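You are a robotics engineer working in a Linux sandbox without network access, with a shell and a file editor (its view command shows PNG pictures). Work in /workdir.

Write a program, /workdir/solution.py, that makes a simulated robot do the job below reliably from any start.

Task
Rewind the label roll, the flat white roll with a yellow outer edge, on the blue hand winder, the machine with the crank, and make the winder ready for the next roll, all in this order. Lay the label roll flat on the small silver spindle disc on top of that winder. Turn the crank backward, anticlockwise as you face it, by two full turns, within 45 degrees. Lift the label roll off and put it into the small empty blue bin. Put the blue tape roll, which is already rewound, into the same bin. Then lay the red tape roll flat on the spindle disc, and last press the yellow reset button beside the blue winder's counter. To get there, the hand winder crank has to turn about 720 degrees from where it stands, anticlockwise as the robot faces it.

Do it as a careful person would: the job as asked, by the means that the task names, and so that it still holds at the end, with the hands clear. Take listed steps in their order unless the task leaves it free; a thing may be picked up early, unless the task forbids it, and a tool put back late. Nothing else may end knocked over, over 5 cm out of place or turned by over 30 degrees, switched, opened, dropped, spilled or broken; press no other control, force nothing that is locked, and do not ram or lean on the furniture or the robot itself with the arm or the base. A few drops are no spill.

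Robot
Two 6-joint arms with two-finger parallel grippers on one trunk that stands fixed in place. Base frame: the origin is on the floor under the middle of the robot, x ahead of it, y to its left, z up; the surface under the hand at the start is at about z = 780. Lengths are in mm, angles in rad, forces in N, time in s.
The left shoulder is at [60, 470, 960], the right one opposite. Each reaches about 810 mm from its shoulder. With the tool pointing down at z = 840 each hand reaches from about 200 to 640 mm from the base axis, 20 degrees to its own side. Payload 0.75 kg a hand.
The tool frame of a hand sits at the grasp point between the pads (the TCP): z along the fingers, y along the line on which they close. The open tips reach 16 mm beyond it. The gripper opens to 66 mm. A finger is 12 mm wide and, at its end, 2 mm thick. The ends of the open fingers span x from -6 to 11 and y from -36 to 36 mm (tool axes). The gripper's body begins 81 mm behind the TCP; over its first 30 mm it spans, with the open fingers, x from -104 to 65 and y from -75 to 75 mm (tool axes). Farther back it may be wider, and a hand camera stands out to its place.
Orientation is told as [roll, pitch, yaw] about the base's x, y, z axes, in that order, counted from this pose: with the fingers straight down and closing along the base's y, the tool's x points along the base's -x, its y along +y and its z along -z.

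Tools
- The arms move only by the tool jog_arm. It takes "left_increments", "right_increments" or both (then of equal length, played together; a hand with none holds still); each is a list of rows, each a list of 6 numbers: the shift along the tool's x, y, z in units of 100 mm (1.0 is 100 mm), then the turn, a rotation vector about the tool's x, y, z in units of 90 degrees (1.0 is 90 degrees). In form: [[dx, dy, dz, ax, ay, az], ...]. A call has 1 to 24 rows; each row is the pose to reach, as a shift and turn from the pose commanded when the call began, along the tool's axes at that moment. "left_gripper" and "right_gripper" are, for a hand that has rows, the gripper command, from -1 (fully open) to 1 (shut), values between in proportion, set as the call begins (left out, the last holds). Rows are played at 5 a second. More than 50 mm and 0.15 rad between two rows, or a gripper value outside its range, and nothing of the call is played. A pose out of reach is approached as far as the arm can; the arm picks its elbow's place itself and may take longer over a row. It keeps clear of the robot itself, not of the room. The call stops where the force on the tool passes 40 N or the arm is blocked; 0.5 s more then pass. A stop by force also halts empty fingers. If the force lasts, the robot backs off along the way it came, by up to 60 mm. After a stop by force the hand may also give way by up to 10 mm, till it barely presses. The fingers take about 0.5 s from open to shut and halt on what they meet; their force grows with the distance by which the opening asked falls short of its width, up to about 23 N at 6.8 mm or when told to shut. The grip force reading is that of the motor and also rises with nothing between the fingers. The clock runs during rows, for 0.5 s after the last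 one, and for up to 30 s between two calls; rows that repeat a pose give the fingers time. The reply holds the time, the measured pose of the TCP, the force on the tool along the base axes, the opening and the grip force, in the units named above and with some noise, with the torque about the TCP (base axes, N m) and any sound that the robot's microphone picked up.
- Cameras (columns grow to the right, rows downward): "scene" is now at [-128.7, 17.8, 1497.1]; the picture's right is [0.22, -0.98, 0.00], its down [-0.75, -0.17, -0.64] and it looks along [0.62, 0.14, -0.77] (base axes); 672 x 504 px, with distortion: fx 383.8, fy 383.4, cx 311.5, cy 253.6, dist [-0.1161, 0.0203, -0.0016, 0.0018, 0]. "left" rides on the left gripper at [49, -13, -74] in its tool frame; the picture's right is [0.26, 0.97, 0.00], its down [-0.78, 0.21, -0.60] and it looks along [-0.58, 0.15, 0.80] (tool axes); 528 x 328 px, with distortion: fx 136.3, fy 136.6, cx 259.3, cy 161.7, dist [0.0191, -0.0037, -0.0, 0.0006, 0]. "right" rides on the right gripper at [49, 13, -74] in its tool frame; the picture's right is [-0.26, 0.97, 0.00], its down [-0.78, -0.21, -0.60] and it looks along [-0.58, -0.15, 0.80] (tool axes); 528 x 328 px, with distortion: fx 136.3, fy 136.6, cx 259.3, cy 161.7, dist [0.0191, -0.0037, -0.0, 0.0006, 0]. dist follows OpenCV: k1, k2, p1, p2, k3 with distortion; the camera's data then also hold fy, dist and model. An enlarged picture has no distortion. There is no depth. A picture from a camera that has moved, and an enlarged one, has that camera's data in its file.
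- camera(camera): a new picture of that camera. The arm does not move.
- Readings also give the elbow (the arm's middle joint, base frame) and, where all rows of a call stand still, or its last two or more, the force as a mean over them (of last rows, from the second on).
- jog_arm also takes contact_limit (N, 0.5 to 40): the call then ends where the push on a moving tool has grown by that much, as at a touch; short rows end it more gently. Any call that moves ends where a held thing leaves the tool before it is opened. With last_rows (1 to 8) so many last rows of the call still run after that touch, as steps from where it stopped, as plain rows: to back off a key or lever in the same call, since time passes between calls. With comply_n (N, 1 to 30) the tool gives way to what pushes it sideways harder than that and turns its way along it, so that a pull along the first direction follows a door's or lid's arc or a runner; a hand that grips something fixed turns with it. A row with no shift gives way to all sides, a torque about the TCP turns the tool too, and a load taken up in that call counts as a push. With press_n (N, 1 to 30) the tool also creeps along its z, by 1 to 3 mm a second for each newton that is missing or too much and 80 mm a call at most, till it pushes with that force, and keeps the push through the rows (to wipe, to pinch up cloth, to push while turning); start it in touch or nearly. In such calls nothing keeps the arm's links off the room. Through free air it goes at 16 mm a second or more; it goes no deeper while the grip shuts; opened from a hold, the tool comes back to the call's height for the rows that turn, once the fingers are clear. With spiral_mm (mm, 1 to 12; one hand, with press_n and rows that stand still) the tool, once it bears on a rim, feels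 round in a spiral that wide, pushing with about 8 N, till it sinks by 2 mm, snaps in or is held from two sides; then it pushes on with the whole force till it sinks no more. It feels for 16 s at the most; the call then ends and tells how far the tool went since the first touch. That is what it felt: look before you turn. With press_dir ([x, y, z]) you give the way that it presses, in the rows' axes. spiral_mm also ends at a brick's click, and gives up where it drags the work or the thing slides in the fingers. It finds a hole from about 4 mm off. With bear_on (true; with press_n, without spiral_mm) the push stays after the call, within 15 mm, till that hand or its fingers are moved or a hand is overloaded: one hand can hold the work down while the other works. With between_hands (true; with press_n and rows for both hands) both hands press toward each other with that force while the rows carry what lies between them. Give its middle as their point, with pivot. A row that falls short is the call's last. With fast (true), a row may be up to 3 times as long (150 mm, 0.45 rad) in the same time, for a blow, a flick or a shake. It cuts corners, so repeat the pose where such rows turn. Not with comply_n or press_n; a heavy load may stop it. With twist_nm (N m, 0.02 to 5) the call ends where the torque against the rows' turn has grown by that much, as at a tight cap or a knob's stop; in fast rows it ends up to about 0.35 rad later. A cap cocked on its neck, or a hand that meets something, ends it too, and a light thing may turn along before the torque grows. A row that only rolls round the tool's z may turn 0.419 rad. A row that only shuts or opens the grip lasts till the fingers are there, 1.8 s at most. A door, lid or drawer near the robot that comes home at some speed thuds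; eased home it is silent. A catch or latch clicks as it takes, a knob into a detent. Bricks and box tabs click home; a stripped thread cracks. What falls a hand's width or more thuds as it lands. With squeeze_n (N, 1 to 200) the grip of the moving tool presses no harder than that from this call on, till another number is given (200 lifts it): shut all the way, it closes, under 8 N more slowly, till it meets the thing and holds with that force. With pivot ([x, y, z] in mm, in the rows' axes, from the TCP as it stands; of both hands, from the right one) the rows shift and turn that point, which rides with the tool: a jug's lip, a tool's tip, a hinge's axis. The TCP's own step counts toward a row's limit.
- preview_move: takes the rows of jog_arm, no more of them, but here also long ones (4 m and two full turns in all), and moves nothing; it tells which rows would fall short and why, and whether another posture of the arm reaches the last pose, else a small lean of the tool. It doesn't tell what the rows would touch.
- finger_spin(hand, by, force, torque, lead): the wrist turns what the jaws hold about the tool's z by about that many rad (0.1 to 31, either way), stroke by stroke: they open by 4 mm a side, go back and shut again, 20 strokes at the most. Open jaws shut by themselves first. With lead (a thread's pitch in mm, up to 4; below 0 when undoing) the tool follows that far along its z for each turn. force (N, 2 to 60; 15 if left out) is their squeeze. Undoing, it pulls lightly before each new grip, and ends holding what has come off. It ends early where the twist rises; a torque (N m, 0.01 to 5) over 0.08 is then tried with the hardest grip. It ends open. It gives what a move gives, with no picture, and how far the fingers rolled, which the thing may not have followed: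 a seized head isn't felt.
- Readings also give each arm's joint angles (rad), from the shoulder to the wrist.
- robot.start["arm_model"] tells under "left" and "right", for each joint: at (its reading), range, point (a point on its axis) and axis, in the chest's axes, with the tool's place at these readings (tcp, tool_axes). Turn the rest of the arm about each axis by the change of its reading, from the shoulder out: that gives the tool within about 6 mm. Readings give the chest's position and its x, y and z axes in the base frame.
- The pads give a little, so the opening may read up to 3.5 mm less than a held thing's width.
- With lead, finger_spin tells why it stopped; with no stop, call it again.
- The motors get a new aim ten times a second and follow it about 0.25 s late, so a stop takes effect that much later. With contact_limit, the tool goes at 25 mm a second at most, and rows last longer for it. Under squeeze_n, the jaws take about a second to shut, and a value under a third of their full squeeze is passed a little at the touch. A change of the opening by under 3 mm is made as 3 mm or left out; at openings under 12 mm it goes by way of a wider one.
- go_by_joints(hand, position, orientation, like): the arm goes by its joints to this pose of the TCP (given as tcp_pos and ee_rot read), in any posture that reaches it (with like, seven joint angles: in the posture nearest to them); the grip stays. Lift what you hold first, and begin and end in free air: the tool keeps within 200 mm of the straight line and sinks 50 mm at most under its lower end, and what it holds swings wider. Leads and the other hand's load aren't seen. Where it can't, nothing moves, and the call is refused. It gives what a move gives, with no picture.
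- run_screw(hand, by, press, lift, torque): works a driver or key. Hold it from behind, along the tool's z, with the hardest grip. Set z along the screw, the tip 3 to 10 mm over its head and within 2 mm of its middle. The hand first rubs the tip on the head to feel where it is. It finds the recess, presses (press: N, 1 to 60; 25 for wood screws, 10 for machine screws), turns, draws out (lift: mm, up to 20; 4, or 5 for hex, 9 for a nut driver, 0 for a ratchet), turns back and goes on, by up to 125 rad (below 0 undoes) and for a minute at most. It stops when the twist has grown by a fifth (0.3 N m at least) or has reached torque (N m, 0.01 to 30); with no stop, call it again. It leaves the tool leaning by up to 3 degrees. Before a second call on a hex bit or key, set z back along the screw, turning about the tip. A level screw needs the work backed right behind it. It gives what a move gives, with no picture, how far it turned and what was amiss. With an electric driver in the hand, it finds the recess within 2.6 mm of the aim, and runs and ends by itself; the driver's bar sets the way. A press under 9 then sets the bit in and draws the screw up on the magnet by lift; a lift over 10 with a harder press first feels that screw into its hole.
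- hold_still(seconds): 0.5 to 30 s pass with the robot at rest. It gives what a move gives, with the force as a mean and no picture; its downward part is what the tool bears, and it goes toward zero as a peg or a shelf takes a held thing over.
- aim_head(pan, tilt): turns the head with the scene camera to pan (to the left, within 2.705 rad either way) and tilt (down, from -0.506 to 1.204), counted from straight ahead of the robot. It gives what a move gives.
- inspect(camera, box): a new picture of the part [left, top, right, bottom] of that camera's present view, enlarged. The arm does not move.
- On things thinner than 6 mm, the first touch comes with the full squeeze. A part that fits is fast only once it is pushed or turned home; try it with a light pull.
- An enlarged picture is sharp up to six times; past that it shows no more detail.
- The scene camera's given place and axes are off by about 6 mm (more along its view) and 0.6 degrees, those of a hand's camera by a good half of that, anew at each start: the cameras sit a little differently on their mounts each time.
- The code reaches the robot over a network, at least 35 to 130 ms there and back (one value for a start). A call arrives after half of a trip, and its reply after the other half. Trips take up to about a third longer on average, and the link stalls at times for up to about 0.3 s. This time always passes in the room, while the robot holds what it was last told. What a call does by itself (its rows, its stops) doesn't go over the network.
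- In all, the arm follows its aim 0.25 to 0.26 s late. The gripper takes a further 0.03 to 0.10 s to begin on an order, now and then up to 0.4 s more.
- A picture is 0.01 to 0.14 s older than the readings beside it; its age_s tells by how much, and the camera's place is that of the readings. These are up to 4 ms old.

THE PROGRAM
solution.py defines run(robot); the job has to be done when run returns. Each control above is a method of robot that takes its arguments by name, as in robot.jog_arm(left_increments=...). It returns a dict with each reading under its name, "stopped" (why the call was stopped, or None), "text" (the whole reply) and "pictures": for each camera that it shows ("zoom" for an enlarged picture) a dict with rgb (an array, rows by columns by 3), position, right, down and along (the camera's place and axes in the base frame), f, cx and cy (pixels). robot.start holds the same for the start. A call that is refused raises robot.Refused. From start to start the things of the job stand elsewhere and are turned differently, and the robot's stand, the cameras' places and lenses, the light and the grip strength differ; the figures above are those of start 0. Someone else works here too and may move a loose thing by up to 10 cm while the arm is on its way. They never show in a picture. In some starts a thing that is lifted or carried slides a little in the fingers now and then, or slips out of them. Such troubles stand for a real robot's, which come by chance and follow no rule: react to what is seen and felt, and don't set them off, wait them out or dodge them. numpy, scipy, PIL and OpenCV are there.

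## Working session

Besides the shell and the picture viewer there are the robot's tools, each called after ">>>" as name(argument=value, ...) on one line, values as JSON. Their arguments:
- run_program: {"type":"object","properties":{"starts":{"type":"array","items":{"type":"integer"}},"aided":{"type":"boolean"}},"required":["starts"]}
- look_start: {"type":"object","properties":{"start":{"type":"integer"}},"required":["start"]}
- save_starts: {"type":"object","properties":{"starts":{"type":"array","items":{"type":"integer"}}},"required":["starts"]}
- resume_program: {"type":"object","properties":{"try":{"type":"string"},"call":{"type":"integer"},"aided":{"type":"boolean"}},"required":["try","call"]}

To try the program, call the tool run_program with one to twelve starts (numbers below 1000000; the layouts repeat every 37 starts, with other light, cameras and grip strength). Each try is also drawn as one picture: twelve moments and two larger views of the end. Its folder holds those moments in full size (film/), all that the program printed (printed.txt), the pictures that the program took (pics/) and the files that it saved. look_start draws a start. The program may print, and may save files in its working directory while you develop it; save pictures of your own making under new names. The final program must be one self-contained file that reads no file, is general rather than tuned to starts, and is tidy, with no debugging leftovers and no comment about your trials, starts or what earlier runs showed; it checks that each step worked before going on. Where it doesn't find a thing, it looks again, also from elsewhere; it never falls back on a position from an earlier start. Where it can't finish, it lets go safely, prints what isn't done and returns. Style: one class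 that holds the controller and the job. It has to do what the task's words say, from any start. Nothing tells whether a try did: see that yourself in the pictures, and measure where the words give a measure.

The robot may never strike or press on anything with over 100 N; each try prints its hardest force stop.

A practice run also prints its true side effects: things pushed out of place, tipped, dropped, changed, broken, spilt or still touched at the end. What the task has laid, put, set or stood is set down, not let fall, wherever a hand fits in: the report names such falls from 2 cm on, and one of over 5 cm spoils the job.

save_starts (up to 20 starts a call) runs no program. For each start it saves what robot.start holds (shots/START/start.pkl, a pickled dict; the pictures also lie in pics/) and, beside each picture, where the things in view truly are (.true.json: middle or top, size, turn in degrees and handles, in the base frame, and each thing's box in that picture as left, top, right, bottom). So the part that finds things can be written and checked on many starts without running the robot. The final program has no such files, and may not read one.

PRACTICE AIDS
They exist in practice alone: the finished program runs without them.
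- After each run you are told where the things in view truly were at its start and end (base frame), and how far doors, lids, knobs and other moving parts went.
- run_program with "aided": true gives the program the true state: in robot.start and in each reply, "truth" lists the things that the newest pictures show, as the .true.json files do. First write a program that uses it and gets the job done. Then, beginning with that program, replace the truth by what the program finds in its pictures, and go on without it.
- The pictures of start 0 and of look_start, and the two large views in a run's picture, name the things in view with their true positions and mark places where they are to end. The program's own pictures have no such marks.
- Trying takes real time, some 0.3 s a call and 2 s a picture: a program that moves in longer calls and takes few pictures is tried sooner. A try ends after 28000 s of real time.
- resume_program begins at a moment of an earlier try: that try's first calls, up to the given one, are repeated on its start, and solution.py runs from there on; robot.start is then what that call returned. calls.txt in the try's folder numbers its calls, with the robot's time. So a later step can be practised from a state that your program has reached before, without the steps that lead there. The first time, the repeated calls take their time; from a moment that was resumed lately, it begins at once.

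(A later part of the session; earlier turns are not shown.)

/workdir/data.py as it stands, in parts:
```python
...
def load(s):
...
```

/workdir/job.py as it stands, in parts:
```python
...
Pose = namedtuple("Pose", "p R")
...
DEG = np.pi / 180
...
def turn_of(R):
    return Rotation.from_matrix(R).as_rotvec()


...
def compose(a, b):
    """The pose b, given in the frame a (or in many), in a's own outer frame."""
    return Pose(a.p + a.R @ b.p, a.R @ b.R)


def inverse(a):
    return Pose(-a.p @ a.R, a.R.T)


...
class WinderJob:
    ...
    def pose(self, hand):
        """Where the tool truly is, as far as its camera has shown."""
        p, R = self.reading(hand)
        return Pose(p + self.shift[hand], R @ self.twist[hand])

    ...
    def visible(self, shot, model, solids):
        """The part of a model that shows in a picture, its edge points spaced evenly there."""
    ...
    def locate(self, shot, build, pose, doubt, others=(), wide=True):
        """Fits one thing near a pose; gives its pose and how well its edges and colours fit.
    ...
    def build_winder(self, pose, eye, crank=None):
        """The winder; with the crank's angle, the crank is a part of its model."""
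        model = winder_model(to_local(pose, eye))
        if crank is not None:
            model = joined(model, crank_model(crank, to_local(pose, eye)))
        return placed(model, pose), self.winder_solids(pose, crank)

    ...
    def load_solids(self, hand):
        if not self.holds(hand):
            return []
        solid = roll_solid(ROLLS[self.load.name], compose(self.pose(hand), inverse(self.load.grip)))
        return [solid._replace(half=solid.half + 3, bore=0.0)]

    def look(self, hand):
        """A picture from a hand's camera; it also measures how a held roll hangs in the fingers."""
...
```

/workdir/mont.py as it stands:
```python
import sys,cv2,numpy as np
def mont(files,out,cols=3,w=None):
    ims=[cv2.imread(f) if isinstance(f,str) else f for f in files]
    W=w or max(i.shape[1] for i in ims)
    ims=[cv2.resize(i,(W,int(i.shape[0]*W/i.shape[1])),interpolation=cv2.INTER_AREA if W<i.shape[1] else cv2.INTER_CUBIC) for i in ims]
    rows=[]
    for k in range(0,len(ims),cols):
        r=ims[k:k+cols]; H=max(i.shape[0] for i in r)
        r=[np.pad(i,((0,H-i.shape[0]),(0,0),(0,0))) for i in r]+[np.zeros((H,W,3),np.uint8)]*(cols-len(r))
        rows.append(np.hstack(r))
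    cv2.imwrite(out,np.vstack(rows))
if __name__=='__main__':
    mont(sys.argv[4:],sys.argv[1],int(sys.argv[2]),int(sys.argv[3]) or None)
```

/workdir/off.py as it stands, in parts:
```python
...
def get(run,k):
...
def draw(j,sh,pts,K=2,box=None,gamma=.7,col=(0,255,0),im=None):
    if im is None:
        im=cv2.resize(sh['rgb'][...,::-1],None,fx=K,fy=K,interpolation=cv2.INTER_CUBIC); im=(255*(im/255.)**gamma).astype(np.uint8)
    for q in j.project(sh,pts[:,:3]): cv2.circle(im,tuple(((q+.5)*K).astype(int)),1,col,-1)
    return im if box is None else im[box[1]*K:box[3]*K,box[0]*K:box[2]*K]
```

```bash
cd /workdir && cat > t24.py <<'E'
from off import *
ims=[]
for run,k in(('014_start22',13),('014_start22',28),('014_start32',13)):
    j,sh,tr=get(run,k); j.look('left'); bel=compose(j.pose('left'),inverse(j.load.grip)).p
    R=min([t for t in tr if 'roll' in t['name'] and 'centre' in t],key=lambda t:np.linalg.norm(t['centre']-bel))
    hub=np.array([579,min((290,340,390),key=lambda y:abs(y-j.winder.p[1])),780])
    P=Pose(bel-(R['centre']-hub),np.eye(3)); piv=Pose(bel,np.eye(3)); off=compose(inverse(piv),P); oth=j.load_solids('left')
    fits=[j.locate(sh,lambda at,eye:j.build_winder(compose(at,off),eye),piv,np.array([1.5,1.5,1.5,3*DEG,3*DEG,3*DEG]),oth) for _ in range(5)]
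    at,sc=max(fits,key=lambda f:f[1][0]); print(at.p-bel,turn_of(at.R)/DEG,sc,[round(f[1][0],2) for f in fits])
    m,so=j.build_winder(compose(at,off),sh['frame'].p); m=j.visible(sh,m,so+oth); print(len(m.edges))
    ims.append(draw(j,sh,m.edges,K=2,gamma=.6,col=(0,0,255))[:340])
cv2.imwrite('v/a.png',np.vstack(ims))
E
python3 t24.py
```

```text
[ 1.29 -0.34  0.82] [-2.17 -2.26  1.69] [0.54 1.  ] [np.float64(0.54), np.float64(0.5), np.float64(0.48), np.float64(0.52), np.float64(0.52)]
145
[-0.27 -0.12 -0.3 ] [ 1.35  0.52 -0.65] [0.48 1.  ] [np.float64(0.48), np.float64(0.41), np.float64(0.36), np.float64(0.36), np.float64(0.4)]
159
[-0.09  1.22  0.54] [ 2.51 -2.67  0.35] [0.71 1.  ] [np.float64(0.7), np.float64(0.7), np.float64(0.7), np.float64(0.71), np.float64(0.71)]
179
```

View /workdir/v/a.png

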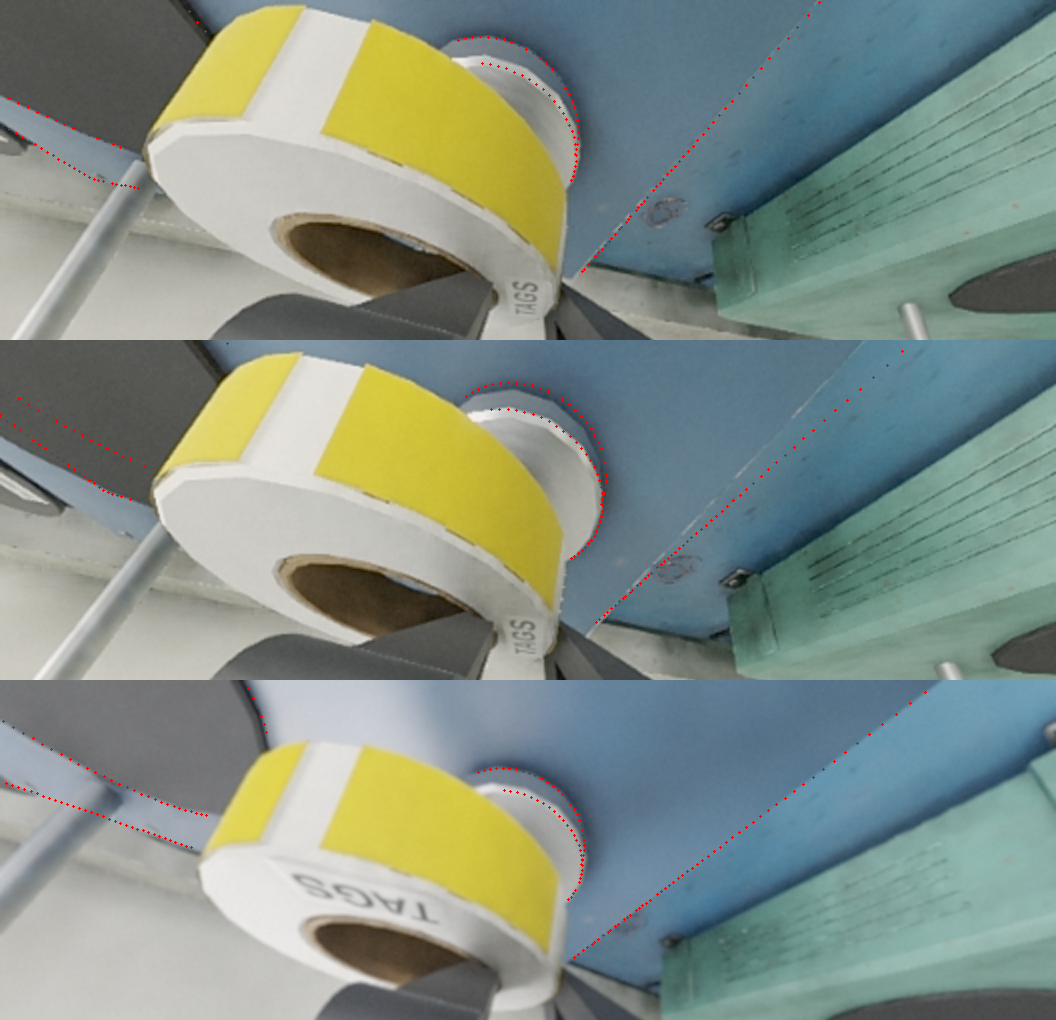

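```bash
cd /workdir; wc -l job.py; sed -n 1,420p job.py
```

```text
1508 job.py
"""Rewind the label roll on the hand winder and make the winder ready for the next roll.

Things are found by fitting 3D edge and colour models to the scene camera's pictures. The same
models, seen by a hand's camera, tell where that hand truly is. Lengths are in mm, angles in rad.
"""
from collections import namedtuple
from functools import partial

import cv2
import numpy as np
from scipy.spatial.transform import Rotation

Pose = namedtuple("Pose", "p R")
Solid = namedtuple("Solid", "p R half bore")  # a box, or with a bore a tube along its z
Model = namedtuple("Model", "edges probes")  # rows of (point, tangent) and of (point, colour)
Roll = namedtuple("Roll", "radius core hole height colour depth")  # depth: of the fingertips
Load = namedtuple("Load", "hand name grip")  # grip: the tool's pose in the roll's frame

X, Y, Z = np.eye(3)
ORIGIN = Pose(np.zeros(3), np.eye(3))
DEG = np.pi / 180
TABLE = 780.0
STEP = 2.5  # between the points of a model's edge
EDGE_DOUBT = 2.5  # in pixels; large, since the points of one edge err together
BLUE, BLUISH, RED, YELLOW, BROWN, PALE, DARK = range(7)

# The arms.
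HANDS = ("left", "right")
FINGERS_DOWN = np.diag([-1.0, 1.0, -1.0])
UPPER_ARM, FOREARM, WRIST, ELBOW_OFFSET = 305.9, 300.0, 199.7, 0.1974
REACH, FULL_STRETCH = 597.0, 603.5  # of the wrist, from the shoulder
SAG = np.array([0.0, -21.8, -7.3, 0.0, -2.0, 0.0]) / 1000  # aim less reading, at each joint
FRICTION = np.array([3.2, 18.8, 8.0, 3.4, 5.0, 3.0]) / 1000  # half of each joint's dead band
FULL_GAP = 66.0
TIP = np.array([8.4, 0.0, 16.3])  # the fingertips' lowest corner when the tool tilts forward
NOSE = np.array([-6.0, 0.0, 17.0])  # and their foremost corner
# Rows of z, least and greatest x, least and greatest y; y counts outward from the pad.
FINGER = np.array([(-81, -22, 16, 10, 28), (-48, -23, 28, 5, 31), (-22, -14, 17, 2, 17),
                   (0, -6.5, 12, 0, 8), (16.3, -1.5, 8.4, 0, 2)])
FINGER_EDGES = (((16.6, 16.9, -22), (8.4, 1.5, 16.3)),
                ((8.4, 0, 16.3), (-1.2, 0, 16.3), (-20, 4.5, -40)))
HAND_BOXES = (((-38, 20), np.arange(-75, 76, 15), (-81, -111)),  # finger rail
              ((32, 44, 54, 65), (-24, -8, 8, 24), (-72, -92)),  # hand camera
              ((-55, -70, -88, -106), (-22, 0, 22), (-81, -125)),  # camera bracket
              ((-28, 28), (-30, 30), (-130, -155, -180, -205, -230)))  # wrist

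ROLLS = {"label roll": Roll(47.6, 30.0, 27.0, 26.0, YELLOW, 17.0),
         "blue tape roll": Roll(39.6, 25.0, 21.8, 19.0, BLUISH, 13.5),
         "red tape roll": Roll(39.6, 25.0, 21.8, 19.0, RED, 13.5)}
END_PLACES = {"label roll": "bin", "blue tape roll": "bin", "red tape roll": "disc"}

# Doubts about a pose, as shifts along and turns about x, y and z.
LYING = np.array([4, 4, 1.5, 2 * DEG, 2 * DEG, 0])  # the first guess at a flat roll
FAR = np.array([7, 7, 4, 2.5 * DEG, 2.5 * DEG, 2.5 * DEG])  # a hand that has come a long way
NEAR = np.array([4, 4, 3, 1.5 * DEG, 1.5 * DEG, 1.5 * DEG])  # a hand that has just looked
PRIOR = 0.006  # what it takes off a fit's score to be out by the doubt

# The winder, counted from the table under the crank's hub; x leads into the machine.
HUB = np.array([0.0, 0.0, 85.0])
CRANK_RADIUS, HANDLE_RADIUS, HANDLE_END, HANDLE_ROOT = 55.0, 9.2, -95.0, -30.0
ARM_PLACE, ARM_RADIUS = -23.5, 6.3
DISC, DISC_RADIUS, PIN_HEIGHT = np.array([111.0, 0.0, 164.0]), 35.0, 28.0
BUTTON, BUTTON_RADIUS, BUTTON_TRAVEL = np.array([-19.0, -225.0, 80.0]), 11.5, 6.0
BARE_PANEL = ((0,), (-80, -50, 45), (30, 70, 110))
HOUSING = ((1, 216), (-260, 80), (0, 150))
BENCH = ((-300, 330), (-700, 250))
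KEEP_OUT = (((85, 200), (-215, -145), (360, 430)),  # pulley
            ((175, 197), (-211, -189), (150, 430)),  # its post
            ((195, 340), (-500, -280), (0, 100)),  # wire spools
            ((-65, 340), (240, 800), (0, 280)),  # the machine to the left
            ((-25, 340), (-1200, -730), (0, 260)),  # the machine to the right
            ((0, 140), (-740, -630), (0, 45)))  # its tray

# The bin, counted from the table under its middle; x leads to its low front.
BIN_FLOOR, BIN_HEIGHT = 5.0, 70.0
THICK_WALL = 22.0  # added to its walls in planning, so that no finger is planned through them

# Planning.
GRIPS = [(hand, tilt * DEG, side) for hand in HANDS for tilt in (2, 12, 22, 30, 38, 46) for side in (1, -1)]
YAWS = np.arange(0, 360, 10) * DEG
HOVER = 50.0  # above a grip, from where the hand looks and goes straight down
DESCENTS = {"disc": (HOVER, PIN_HEIGHT + 10, 10), "bin": (85, 74, 38), "bench": (HOVER, 35, 18)}
RELAY_COST, TOO_COSTLY = 6.0, 200.0
LOOKOUTS = (("right", -170, -430), ("left", -190, -130), ("left", -130, 150))  # from the winder
CRANK_TILT, CRANK_GRIP, CRANK_GAP, CRANK_BACK = 27 * DEG, -76.0, 46.0, 35.0


class Retry(Exception):
    """A step went wrong and can be tried again after a new look."""


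# ---------------------------------------------------------------------------------- geometry

def unit(v):
    return v / np.maximum(np.linalg.norm(v, axis=-1, keepdims=True), 1e-9)


def turn(vector):
    return Rotation.from_rotvec(vector).as_matrix()


def turn_of(R):
    return Rotation.from_matrix(R).as_rotvec()


def about(axis, angle):
    return turn(np.multiply.outer(angle, axis))


def align(a, b):
    """The least turn that takes the direction a to b."""
    return turn(unit(np.cross(a, b)) * np.arccos(np.clip(a @ b, -1, 1)))


def tool_axes(yaw, tilt):
    """Fingers closing level, and tilted forward from straight down in the direction yaw."""
    return about(Z, yaw) @ about(Y, -tilt) @ FINGERS_DOWN


def to_base(frame, points):
    return points @ frame.R.T + frame.p


def to_local(frame, points):
    return (points - frame.p) @ frame.R


def compose(a, b):
    """The pose b, given in the frame a (or in many), in a's own outer frame."""
    return Pose(a.p + a.R @ b.p, a.R @ b.R)


def inverse(a):
    return Pose(-a.p @ a.R, a.R.T)


def raised(pose, height):
    return Pose(pose.p + height * Z, pose.R)


def lean_of(pose):
    return np.arccos(min(abs(pose.R[2, 2]), 1.0))


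def spread(poses, points):
    """The points as they lie in each of many poses."""
    return points @ np.swapaxes(poses.R, -1, -2) + poses.p[..., None, :]


def excess(value, limit, scale):
    return (np.maximum(value - limit, 0) / scale) ** 2


def grid(*axes):
    return np.stack(np.meshgrid(*axes, indexing="ij"), -1).reshape(-1, len(axes)).astype(float)


def box(frame, xs, ys, zs):
    low, high = np.sort([xs, ys, zs], axis=1).T
    return Solid(to_base(frame, (low + high) / 2), frame.R, (high - low) / 2, None)


def tube(a, b, radius, bore=0.0):
    half = np.array([radius, radius, np.linalg.norm(b - a) / 2])
    return Solid((a + b) / 2, align(Z, unit(b - a)), half, bore)


def clearance(points, solids, cap=40.0):
    """The signed distance from each point to the nearest solid, up to cap."""
    flat = points.reshape(-1, 3)
    nearest = np.full(len(flat), cap, float)
    low, high = flat.min(0, initial=np.inf), flat.max(0, initial=-np.inf)
    for solid in solids:
        extent = np.abs(solid.R) @ solid.half + cap
        if (solid.p - extent > high).any() or (solid.p + extent < low).any():
            continue
        near = np.flatnonzero((np.abs(flat - solid.p) < extent).all(1))
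        q = np.abs(to_local(solid, flat[near]))
        if solid.bore is None:
            q = q - solid.half
        else:
            r = np.hypot(q[:, 0], q[:, 1])
            radial = np.maximum(r - solid.half[0], solid.bore - r) if solid.bore else r - solid.half[0]
            q = np.stack([radial, q[:, 2] - solid.half[2]], 1)
        distance = np.linalg.norm(np.maximum(q, 0), axis=1) + np.minimum(q.max(1), 0)
        nearest[near] = np.minimum(nearest[near], distance)
    return nearest.reshape(points.shape[:-1])


# ------------------------------------------------------------------------------------ models

def circle(centre, radius, count=None, axis=Z):
    count = count or round(2 * np.pi * radius / STEP)
    a = (np.arange(count) + 0.5) * 2 * np.pi / count
    R = align(Z, axis)
    out, along = np.c_[np.cos(a), np.sin(a), 0 * a], np.c_[-np.sin(a), np.cos(a), 0 * a]
    return np.hstack([centre + radius * out @ R.T, along @ R.T])


def polyline(corners):
    corners, rows = np.array(corners, float), []
    for a, b in zip(corners, corners[1:]):
        count = max(1, round(np.linalg.norm(b - a) / STEP))
        points = a + np.outer((np.arange(count) + 0.5) / count, b - a)
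        rows.append(np.hstack([points, np.tile(unit(b - a), (count, 1))]))
    return np.vstack(rows)


def panel(x, ys, zs):
    return polyline([(x, ys[i], zs[j]) for i, j in ((0, 0), (1, 0), (1, 1), (0, 1), (0, 0))])


def flanks(a, b, radius_a, radius_b, eye):
    """The two outlines of a cylinder or cone from a to b, as seen from eye."""
    axis = unit(b - a)
    view = eye - a - axis * ((eye - a) @ axis)
    cos = min(radius_a / max(np.linalg.norm(view), 1e-6), 0.9)
    outs = [cos * unit(view) + s * np.sqrt(1 - cos ** 2) * unit(np.cross(axis, view)) for s in (1, -1)]
    return np.vstack([polyline([a + radius_a * out, b + radius_b * out]) for out in outs])


def painted(points, colour):
    return np.c_[points[:, :3], np.full(len(points), colour)]


def roll_solid(roll, pose):
    return Solid(pose.p, pose.R, np.array([roll.radius, roll.radius, roll.height / 2]), roll.hole)


def roll_model(roll, eye):
    top = Z * roll.height / 2 * (1 if eye[2] >= 0 else -1)
    edges = [circle(top, roll.radius), circle(top, roll.core), circle(top, roll.hole),
             circle(-top, roll.radius), circle(-top, roll.hole),
             flanks(-top, top, roll.radius, roll.radius, eye)]
    face = PALE if roll.colour == YELLOW else roll.colour
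    outer, inner = circle(0.2 * top, roll.radius, 48), circle(0.4 * top, roll.hole, 36)
    toward = unit(eye * [1, 1, 0])
    probes = [painted(outer[outer[:, :3] @ toward > 0.5 * roll.radius], roll.colour),
              painted(inner[inner[:, :3] @ toward < -0.3 * roll.hole], BROWN),
              painted(circle(top, (roll.radius + roll.core) / 2, 14), face)]
    return Model(np.vstack(edges), np.vstack(probes))


def bin_solids(pose, thicker=0.0):
    """The bin's walls, which can be made thicker on their outer side."""
    wide = 69 + thicker
    solids = [box(pose, (-100 - thicker, -96), (-wide, wide), (0, BIN_HEIGHT))]
    for s in (1, -1):
        solids += [box(pose, (-100, 76), (64 * s, wide * s), (0, 62)),
                   box(pose, (76, 99), (64 * s, wide * s), (20, 47)),
                   box(pose, (-100, 68), (61 * s, (wide + 4) * s), (64, BIN_HEIGHT))]
    front = Pose(to_base(pose, np.array([77.0, 0, BIN_FLOOR])), pose.R @ about(Y, 0.48))
    return solids + [box(front, (0, 4 + thicker), (-69, 69), (0, 41))]


def bin_model():
    edges = [polyline([(x, -y, z), (x, y, z)]) for x, y, z in (
        (-100, 73, 70), (-96, 61, 70), (100, 70, 40), (95, 64, 40), (-96, 64, 5), (77, 64, 5))]
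    probes = [grid([-98], np.arange(-50, 51, 20), [25, 50]), grid([88], np.arange(-50, 51, 20), [22])]
    for s in (1, -1):
        lines = ([(-100, 73, 70), (68, 73, 70), (68, 61, 70), (-96, 61, 70)],
                 [(68, 68, 66), (100, 68, 40), (79, 69, 0), (-100, 69, 0), (-100, 69, 64)],
                 [(95, 64, 40), (77, 64, 5), (-96, 64, 5), (-96, 64, 62)])
        edges += [polyline(np.array(line) * [1, s, 1]) for line in lines]
        probes.append(grid(np.arange(-80, 61, 20), [66 * s], [25, 48]))
    return Model(np.vstack(edges), painted(np.vstack(probes), BLUE))


def handle_place(angle):
    """The crank handle's axis; the angle counts anticlockwise from the top."""
    return HUB + CRANK_RADIUS * np.array([0, np.sin(angle), np.cos(angle)])


def crank_tubes(angle):
    handle = handle_place(angle)
    return ((handle + HANDLE_END * X, handle + HANDLE_ROOT * X, HANDLE_RADIUS),
            (HUB + ARM_PLACE * X, handle + ARM_PLACE * X, ARM_RADIUS))


def crank_model(angle, eye):
    tubes = crank_tubes(angle)
    edges = [circle(tubes[0][0], HANDLE_RADIUS, axis=X)] + [flanks(a, b, r, r, eye) for a, b, r in tubes]
    return Model(np.vstack(edges), painted(circle(tubes[0][0], HANDLE_RADIUS / 2, 8, X), DARK))


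def winder_model(eye):
    (front, back), (right, left), (_, top) = HOUSING
    edges = [panel(0, (-250, 70), (10, 140)), panel(0, (-200, 20), (124, 136)),
             panel(-4, (-194, -106), (66, 102)), circle(HUB - 14 * X, 13.5, axis=X),
             circle(BUTTON, BUTTON_RADIUS, axis=X), circle(BUTTON + 11 * X, 14.5, axis=X),
             flanks(BUTTON, BUTTON + 11 * X, BUTTON_RADIUS, BUTTON_RADIUS, eye),
             polyline([(front, left, 0), (front, left, top), (back, left, top), (back, right, top),
                       (front, right, top), (front, right, 0)]),
             polyline([(front, left, top), (front, right, top)]),
             circle(DISC, DISC_RADIUS), circle(DISC - 12 * Z, DISC_RADIUS),
             flanks(DISC, DISC + PIN_HEIGHT * Z, 5.8, 3.0, eye), circle(np.array([107.0, -170, top + 3]), 70)]
    probes = [painted(grid([-4], np.arange(-180, -119, 12), [74, 95]), RED),
              painted(circle(BUTTON, 5, 8, X), YELLOW), painted(circle(DISC, 20, 8), PALE),
              painted(grid(*BARE_PANEL), PALE)]
    return Model(np.vstack(edges), np.vstack(probes))


def placed(model, pose):
    edges, probes = model
    return Model(np.hstack([to_base(pose, edges[:, :3]), edges[:, 3:] @ pose.R.T]),
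                 np.c_[to_base(pose, probes[:, :3]), probes[:, 3]])


def joined(*models):
    return Model(*(np.vstack(parts) for parts in zip(*models)))


def finger_points(gap):
    """Points along the edges of each of the two fingers."""
    zs = np.linspace(FINGER[0, 0], FINGER[-1, 0], 11)
    sections = np.stack([np.interp(zs, FINGER[:, 0], column) for column in FINGER.T], 1)
    points = np.vstack([sections[:, [i, j, 0]] for i in (1, 2) for j in (3, 4)])
    return np.stack([(points + Y * gap / 2) * [1, s, 1] for s in (1, -1)])


def finger_model(gap):
    edges = np.vstack([polyline(np.array(line) + Y * gap / 2) for line in FINGER_EDGES])
    return Model(np.vstack([edges, edges * [1, -1, 1, 1, -1, 1]]), np.zeros((0, 4)))


def hand_points(gap):
    return np.vstack([*finger_points(gap), *(grid(*axes) for axes in HAND_BOXES)])


def wall_grip(roll, tilt, side):
    """The tool's pose in a roll's frame, with one finger in the hole and one outside."""
    R = tool_axes(0.0, tilt)
    return Pose(np.array([0, side * ((roll.radius + roll.hole) / 2 - 1),
                          roll.height / 2 - roll.depth - (R @ TIP)[2]]), R)


def open_gap(roll):
    return roll.radius - roll.hole + 18


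# ------------------------------------------------------------------------------------ the job

class WinderJob:
    """The controller of both arms, their sight and planning, and the steps of the job."""

    def __init__(self, robot):
        self.robot = robot
        self.reply = robot.start
        self.random = np.random.default_rng(0)
        chest = np.array(robot.start["chest position"])
        self.shoulder = {h: chest + robot.start["arm_model"][h]["point"][1] for h in HANDS}
        self.aim = {h: self.reading(h) for h in HANDS}  # the commanded pose
        self.trim = {h: np.zeros(6) for h in HANDS}  # learnt part of the joints' sag
        self.shift = {h: np.zeros(3) for h in HANDS}  # true place less the read one
        self.twist = {h: np.eye(3) for h in HANDS}  # true axes in the read ones
        self.usual_shift = np.zeros(3)  # the part of it that is common to all postures
        self.mount = dict.fromkeys((*HANDS, "scene"), ORIGIN)  # error of a camera's place
        self.white = np.ones(3)  # the colour in which the scene camera shows the winder's panel
        self.load = None
        self.pan = self.overview = self.winder = self.bin = None
        self.surveyed = None  # the reply after which the bench was last surveyed
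        self.crank = 0.0  # anticlockwise from the top, with its full turns
        self.crank_goal = None
        self.rolls = {}
        self.litter = []

    # -------------------------------------------------------------------------------- motion

    def reading(self, hand):
        R = Rotation.from_euler("xyz", self.reply[hand + "_ee_rot"]).as_matrix() @ FINGERS_DOWN
        return Pose(np.array(self.reply[hand + "_tcp_pos"], float), R)

    def pose(self, hand):
        """Where the tool truly is, as far as its camera has shown."""
        p, R = self.reading(hand)
        return Pose(p + self.shift[hand], R @ self.twist[hand])

    def as_read(self, hand, pose):
        return Pose(pose.p - self.shift[hand], pose.R @ self.twist[hand].T)

    def gap(self, hand):
        return self.reply[hand + "_opening"]

    def joints(self, hand, pose):
        """The joint angles, elbow up, of one pose or many, and the wrist's reach."""
        w = pose.p - WRIST * pose.R[..., 2] - self.shoulder[hand]
        reach = np.linalg.norm(w, axis=-1)
        d = np.clip(reach, 100, FULL_STRETCH)
        waist = np.arctan2(w[..., 1], w[..., 0])
        lift = np.arccos((UPPER_ARM ** 2 + d ** 2 - FOREARM ** 2) / (2 * UPPER_ARM * d))
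        shoulder = np.arccos(w[..., 2] / reach) - lift - ELBOW_OFFSET
        bend = np.arccos((d ** 2 - UPPER_ARM ** 2 - FOREARM ** 2) / (2 * UPPER_ARM * FOREARM))
        elbow = bend + ELBOW_OFFSET
        M = np.swapaxes(about(Z, waist) @ about(Y, shoulder + elbow), -1, -2) @ pose.R
        wrist = [np.arctan2(M[..., 1, 2], M[..., 0, 2]), np.arccos(np.clip(M[..., 2, 2], -1, 1)),
                 np.arctan2(M[..., 2, 1], -M[..., 2, 0])]
        return np.stack([waist, shoulder, elbow, *wrist], -1), reach

    def forward(self, hand, q):
        q = np.moveaxis(q, -1, 0)
        upper = about(Z, q[0]) @ about(Y, q[1] + ELBOW_OFFSET)
        fore = about(Z, q[0]) @ about(Y, q[1] + q[2])
        R = fore @ about(Z, q[3]) @ about(Y, q[4]) @ about(Z, q[5])
        p = UPPER_ARM * upper[..., 2] + FOREARM * fore[..., 2] + WRIST * R[..., 2]
        return Pose(self.shoulder[hand] + p, R)

    def joints_now(self, hand):
        return self.joints(hand, self.reading(hand))[0]

    def joints_for(self, hand, pose):
        return self.joints(hand, self.as_read(hand, pose))[0]

    def row_counts(self, hand, path, step):
        """How many rows each leg of a joint path needs at step mm a row."""
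        p, R = self.forward(hand, path)
        turns = np.linalg.norm(turn_of(np.swapaxes(R[:-1], 1, 2) @ R[1:]), axis=1)
        turns = np.maximum(turns, np.abs(np.diff(path, axis=0)).max(1) / 1.3)
        return np.maximum(np.linalg.norm(np.diff(p, axis=0), axis=1) / step,
                          turns / min(0.11, step / 130))
```

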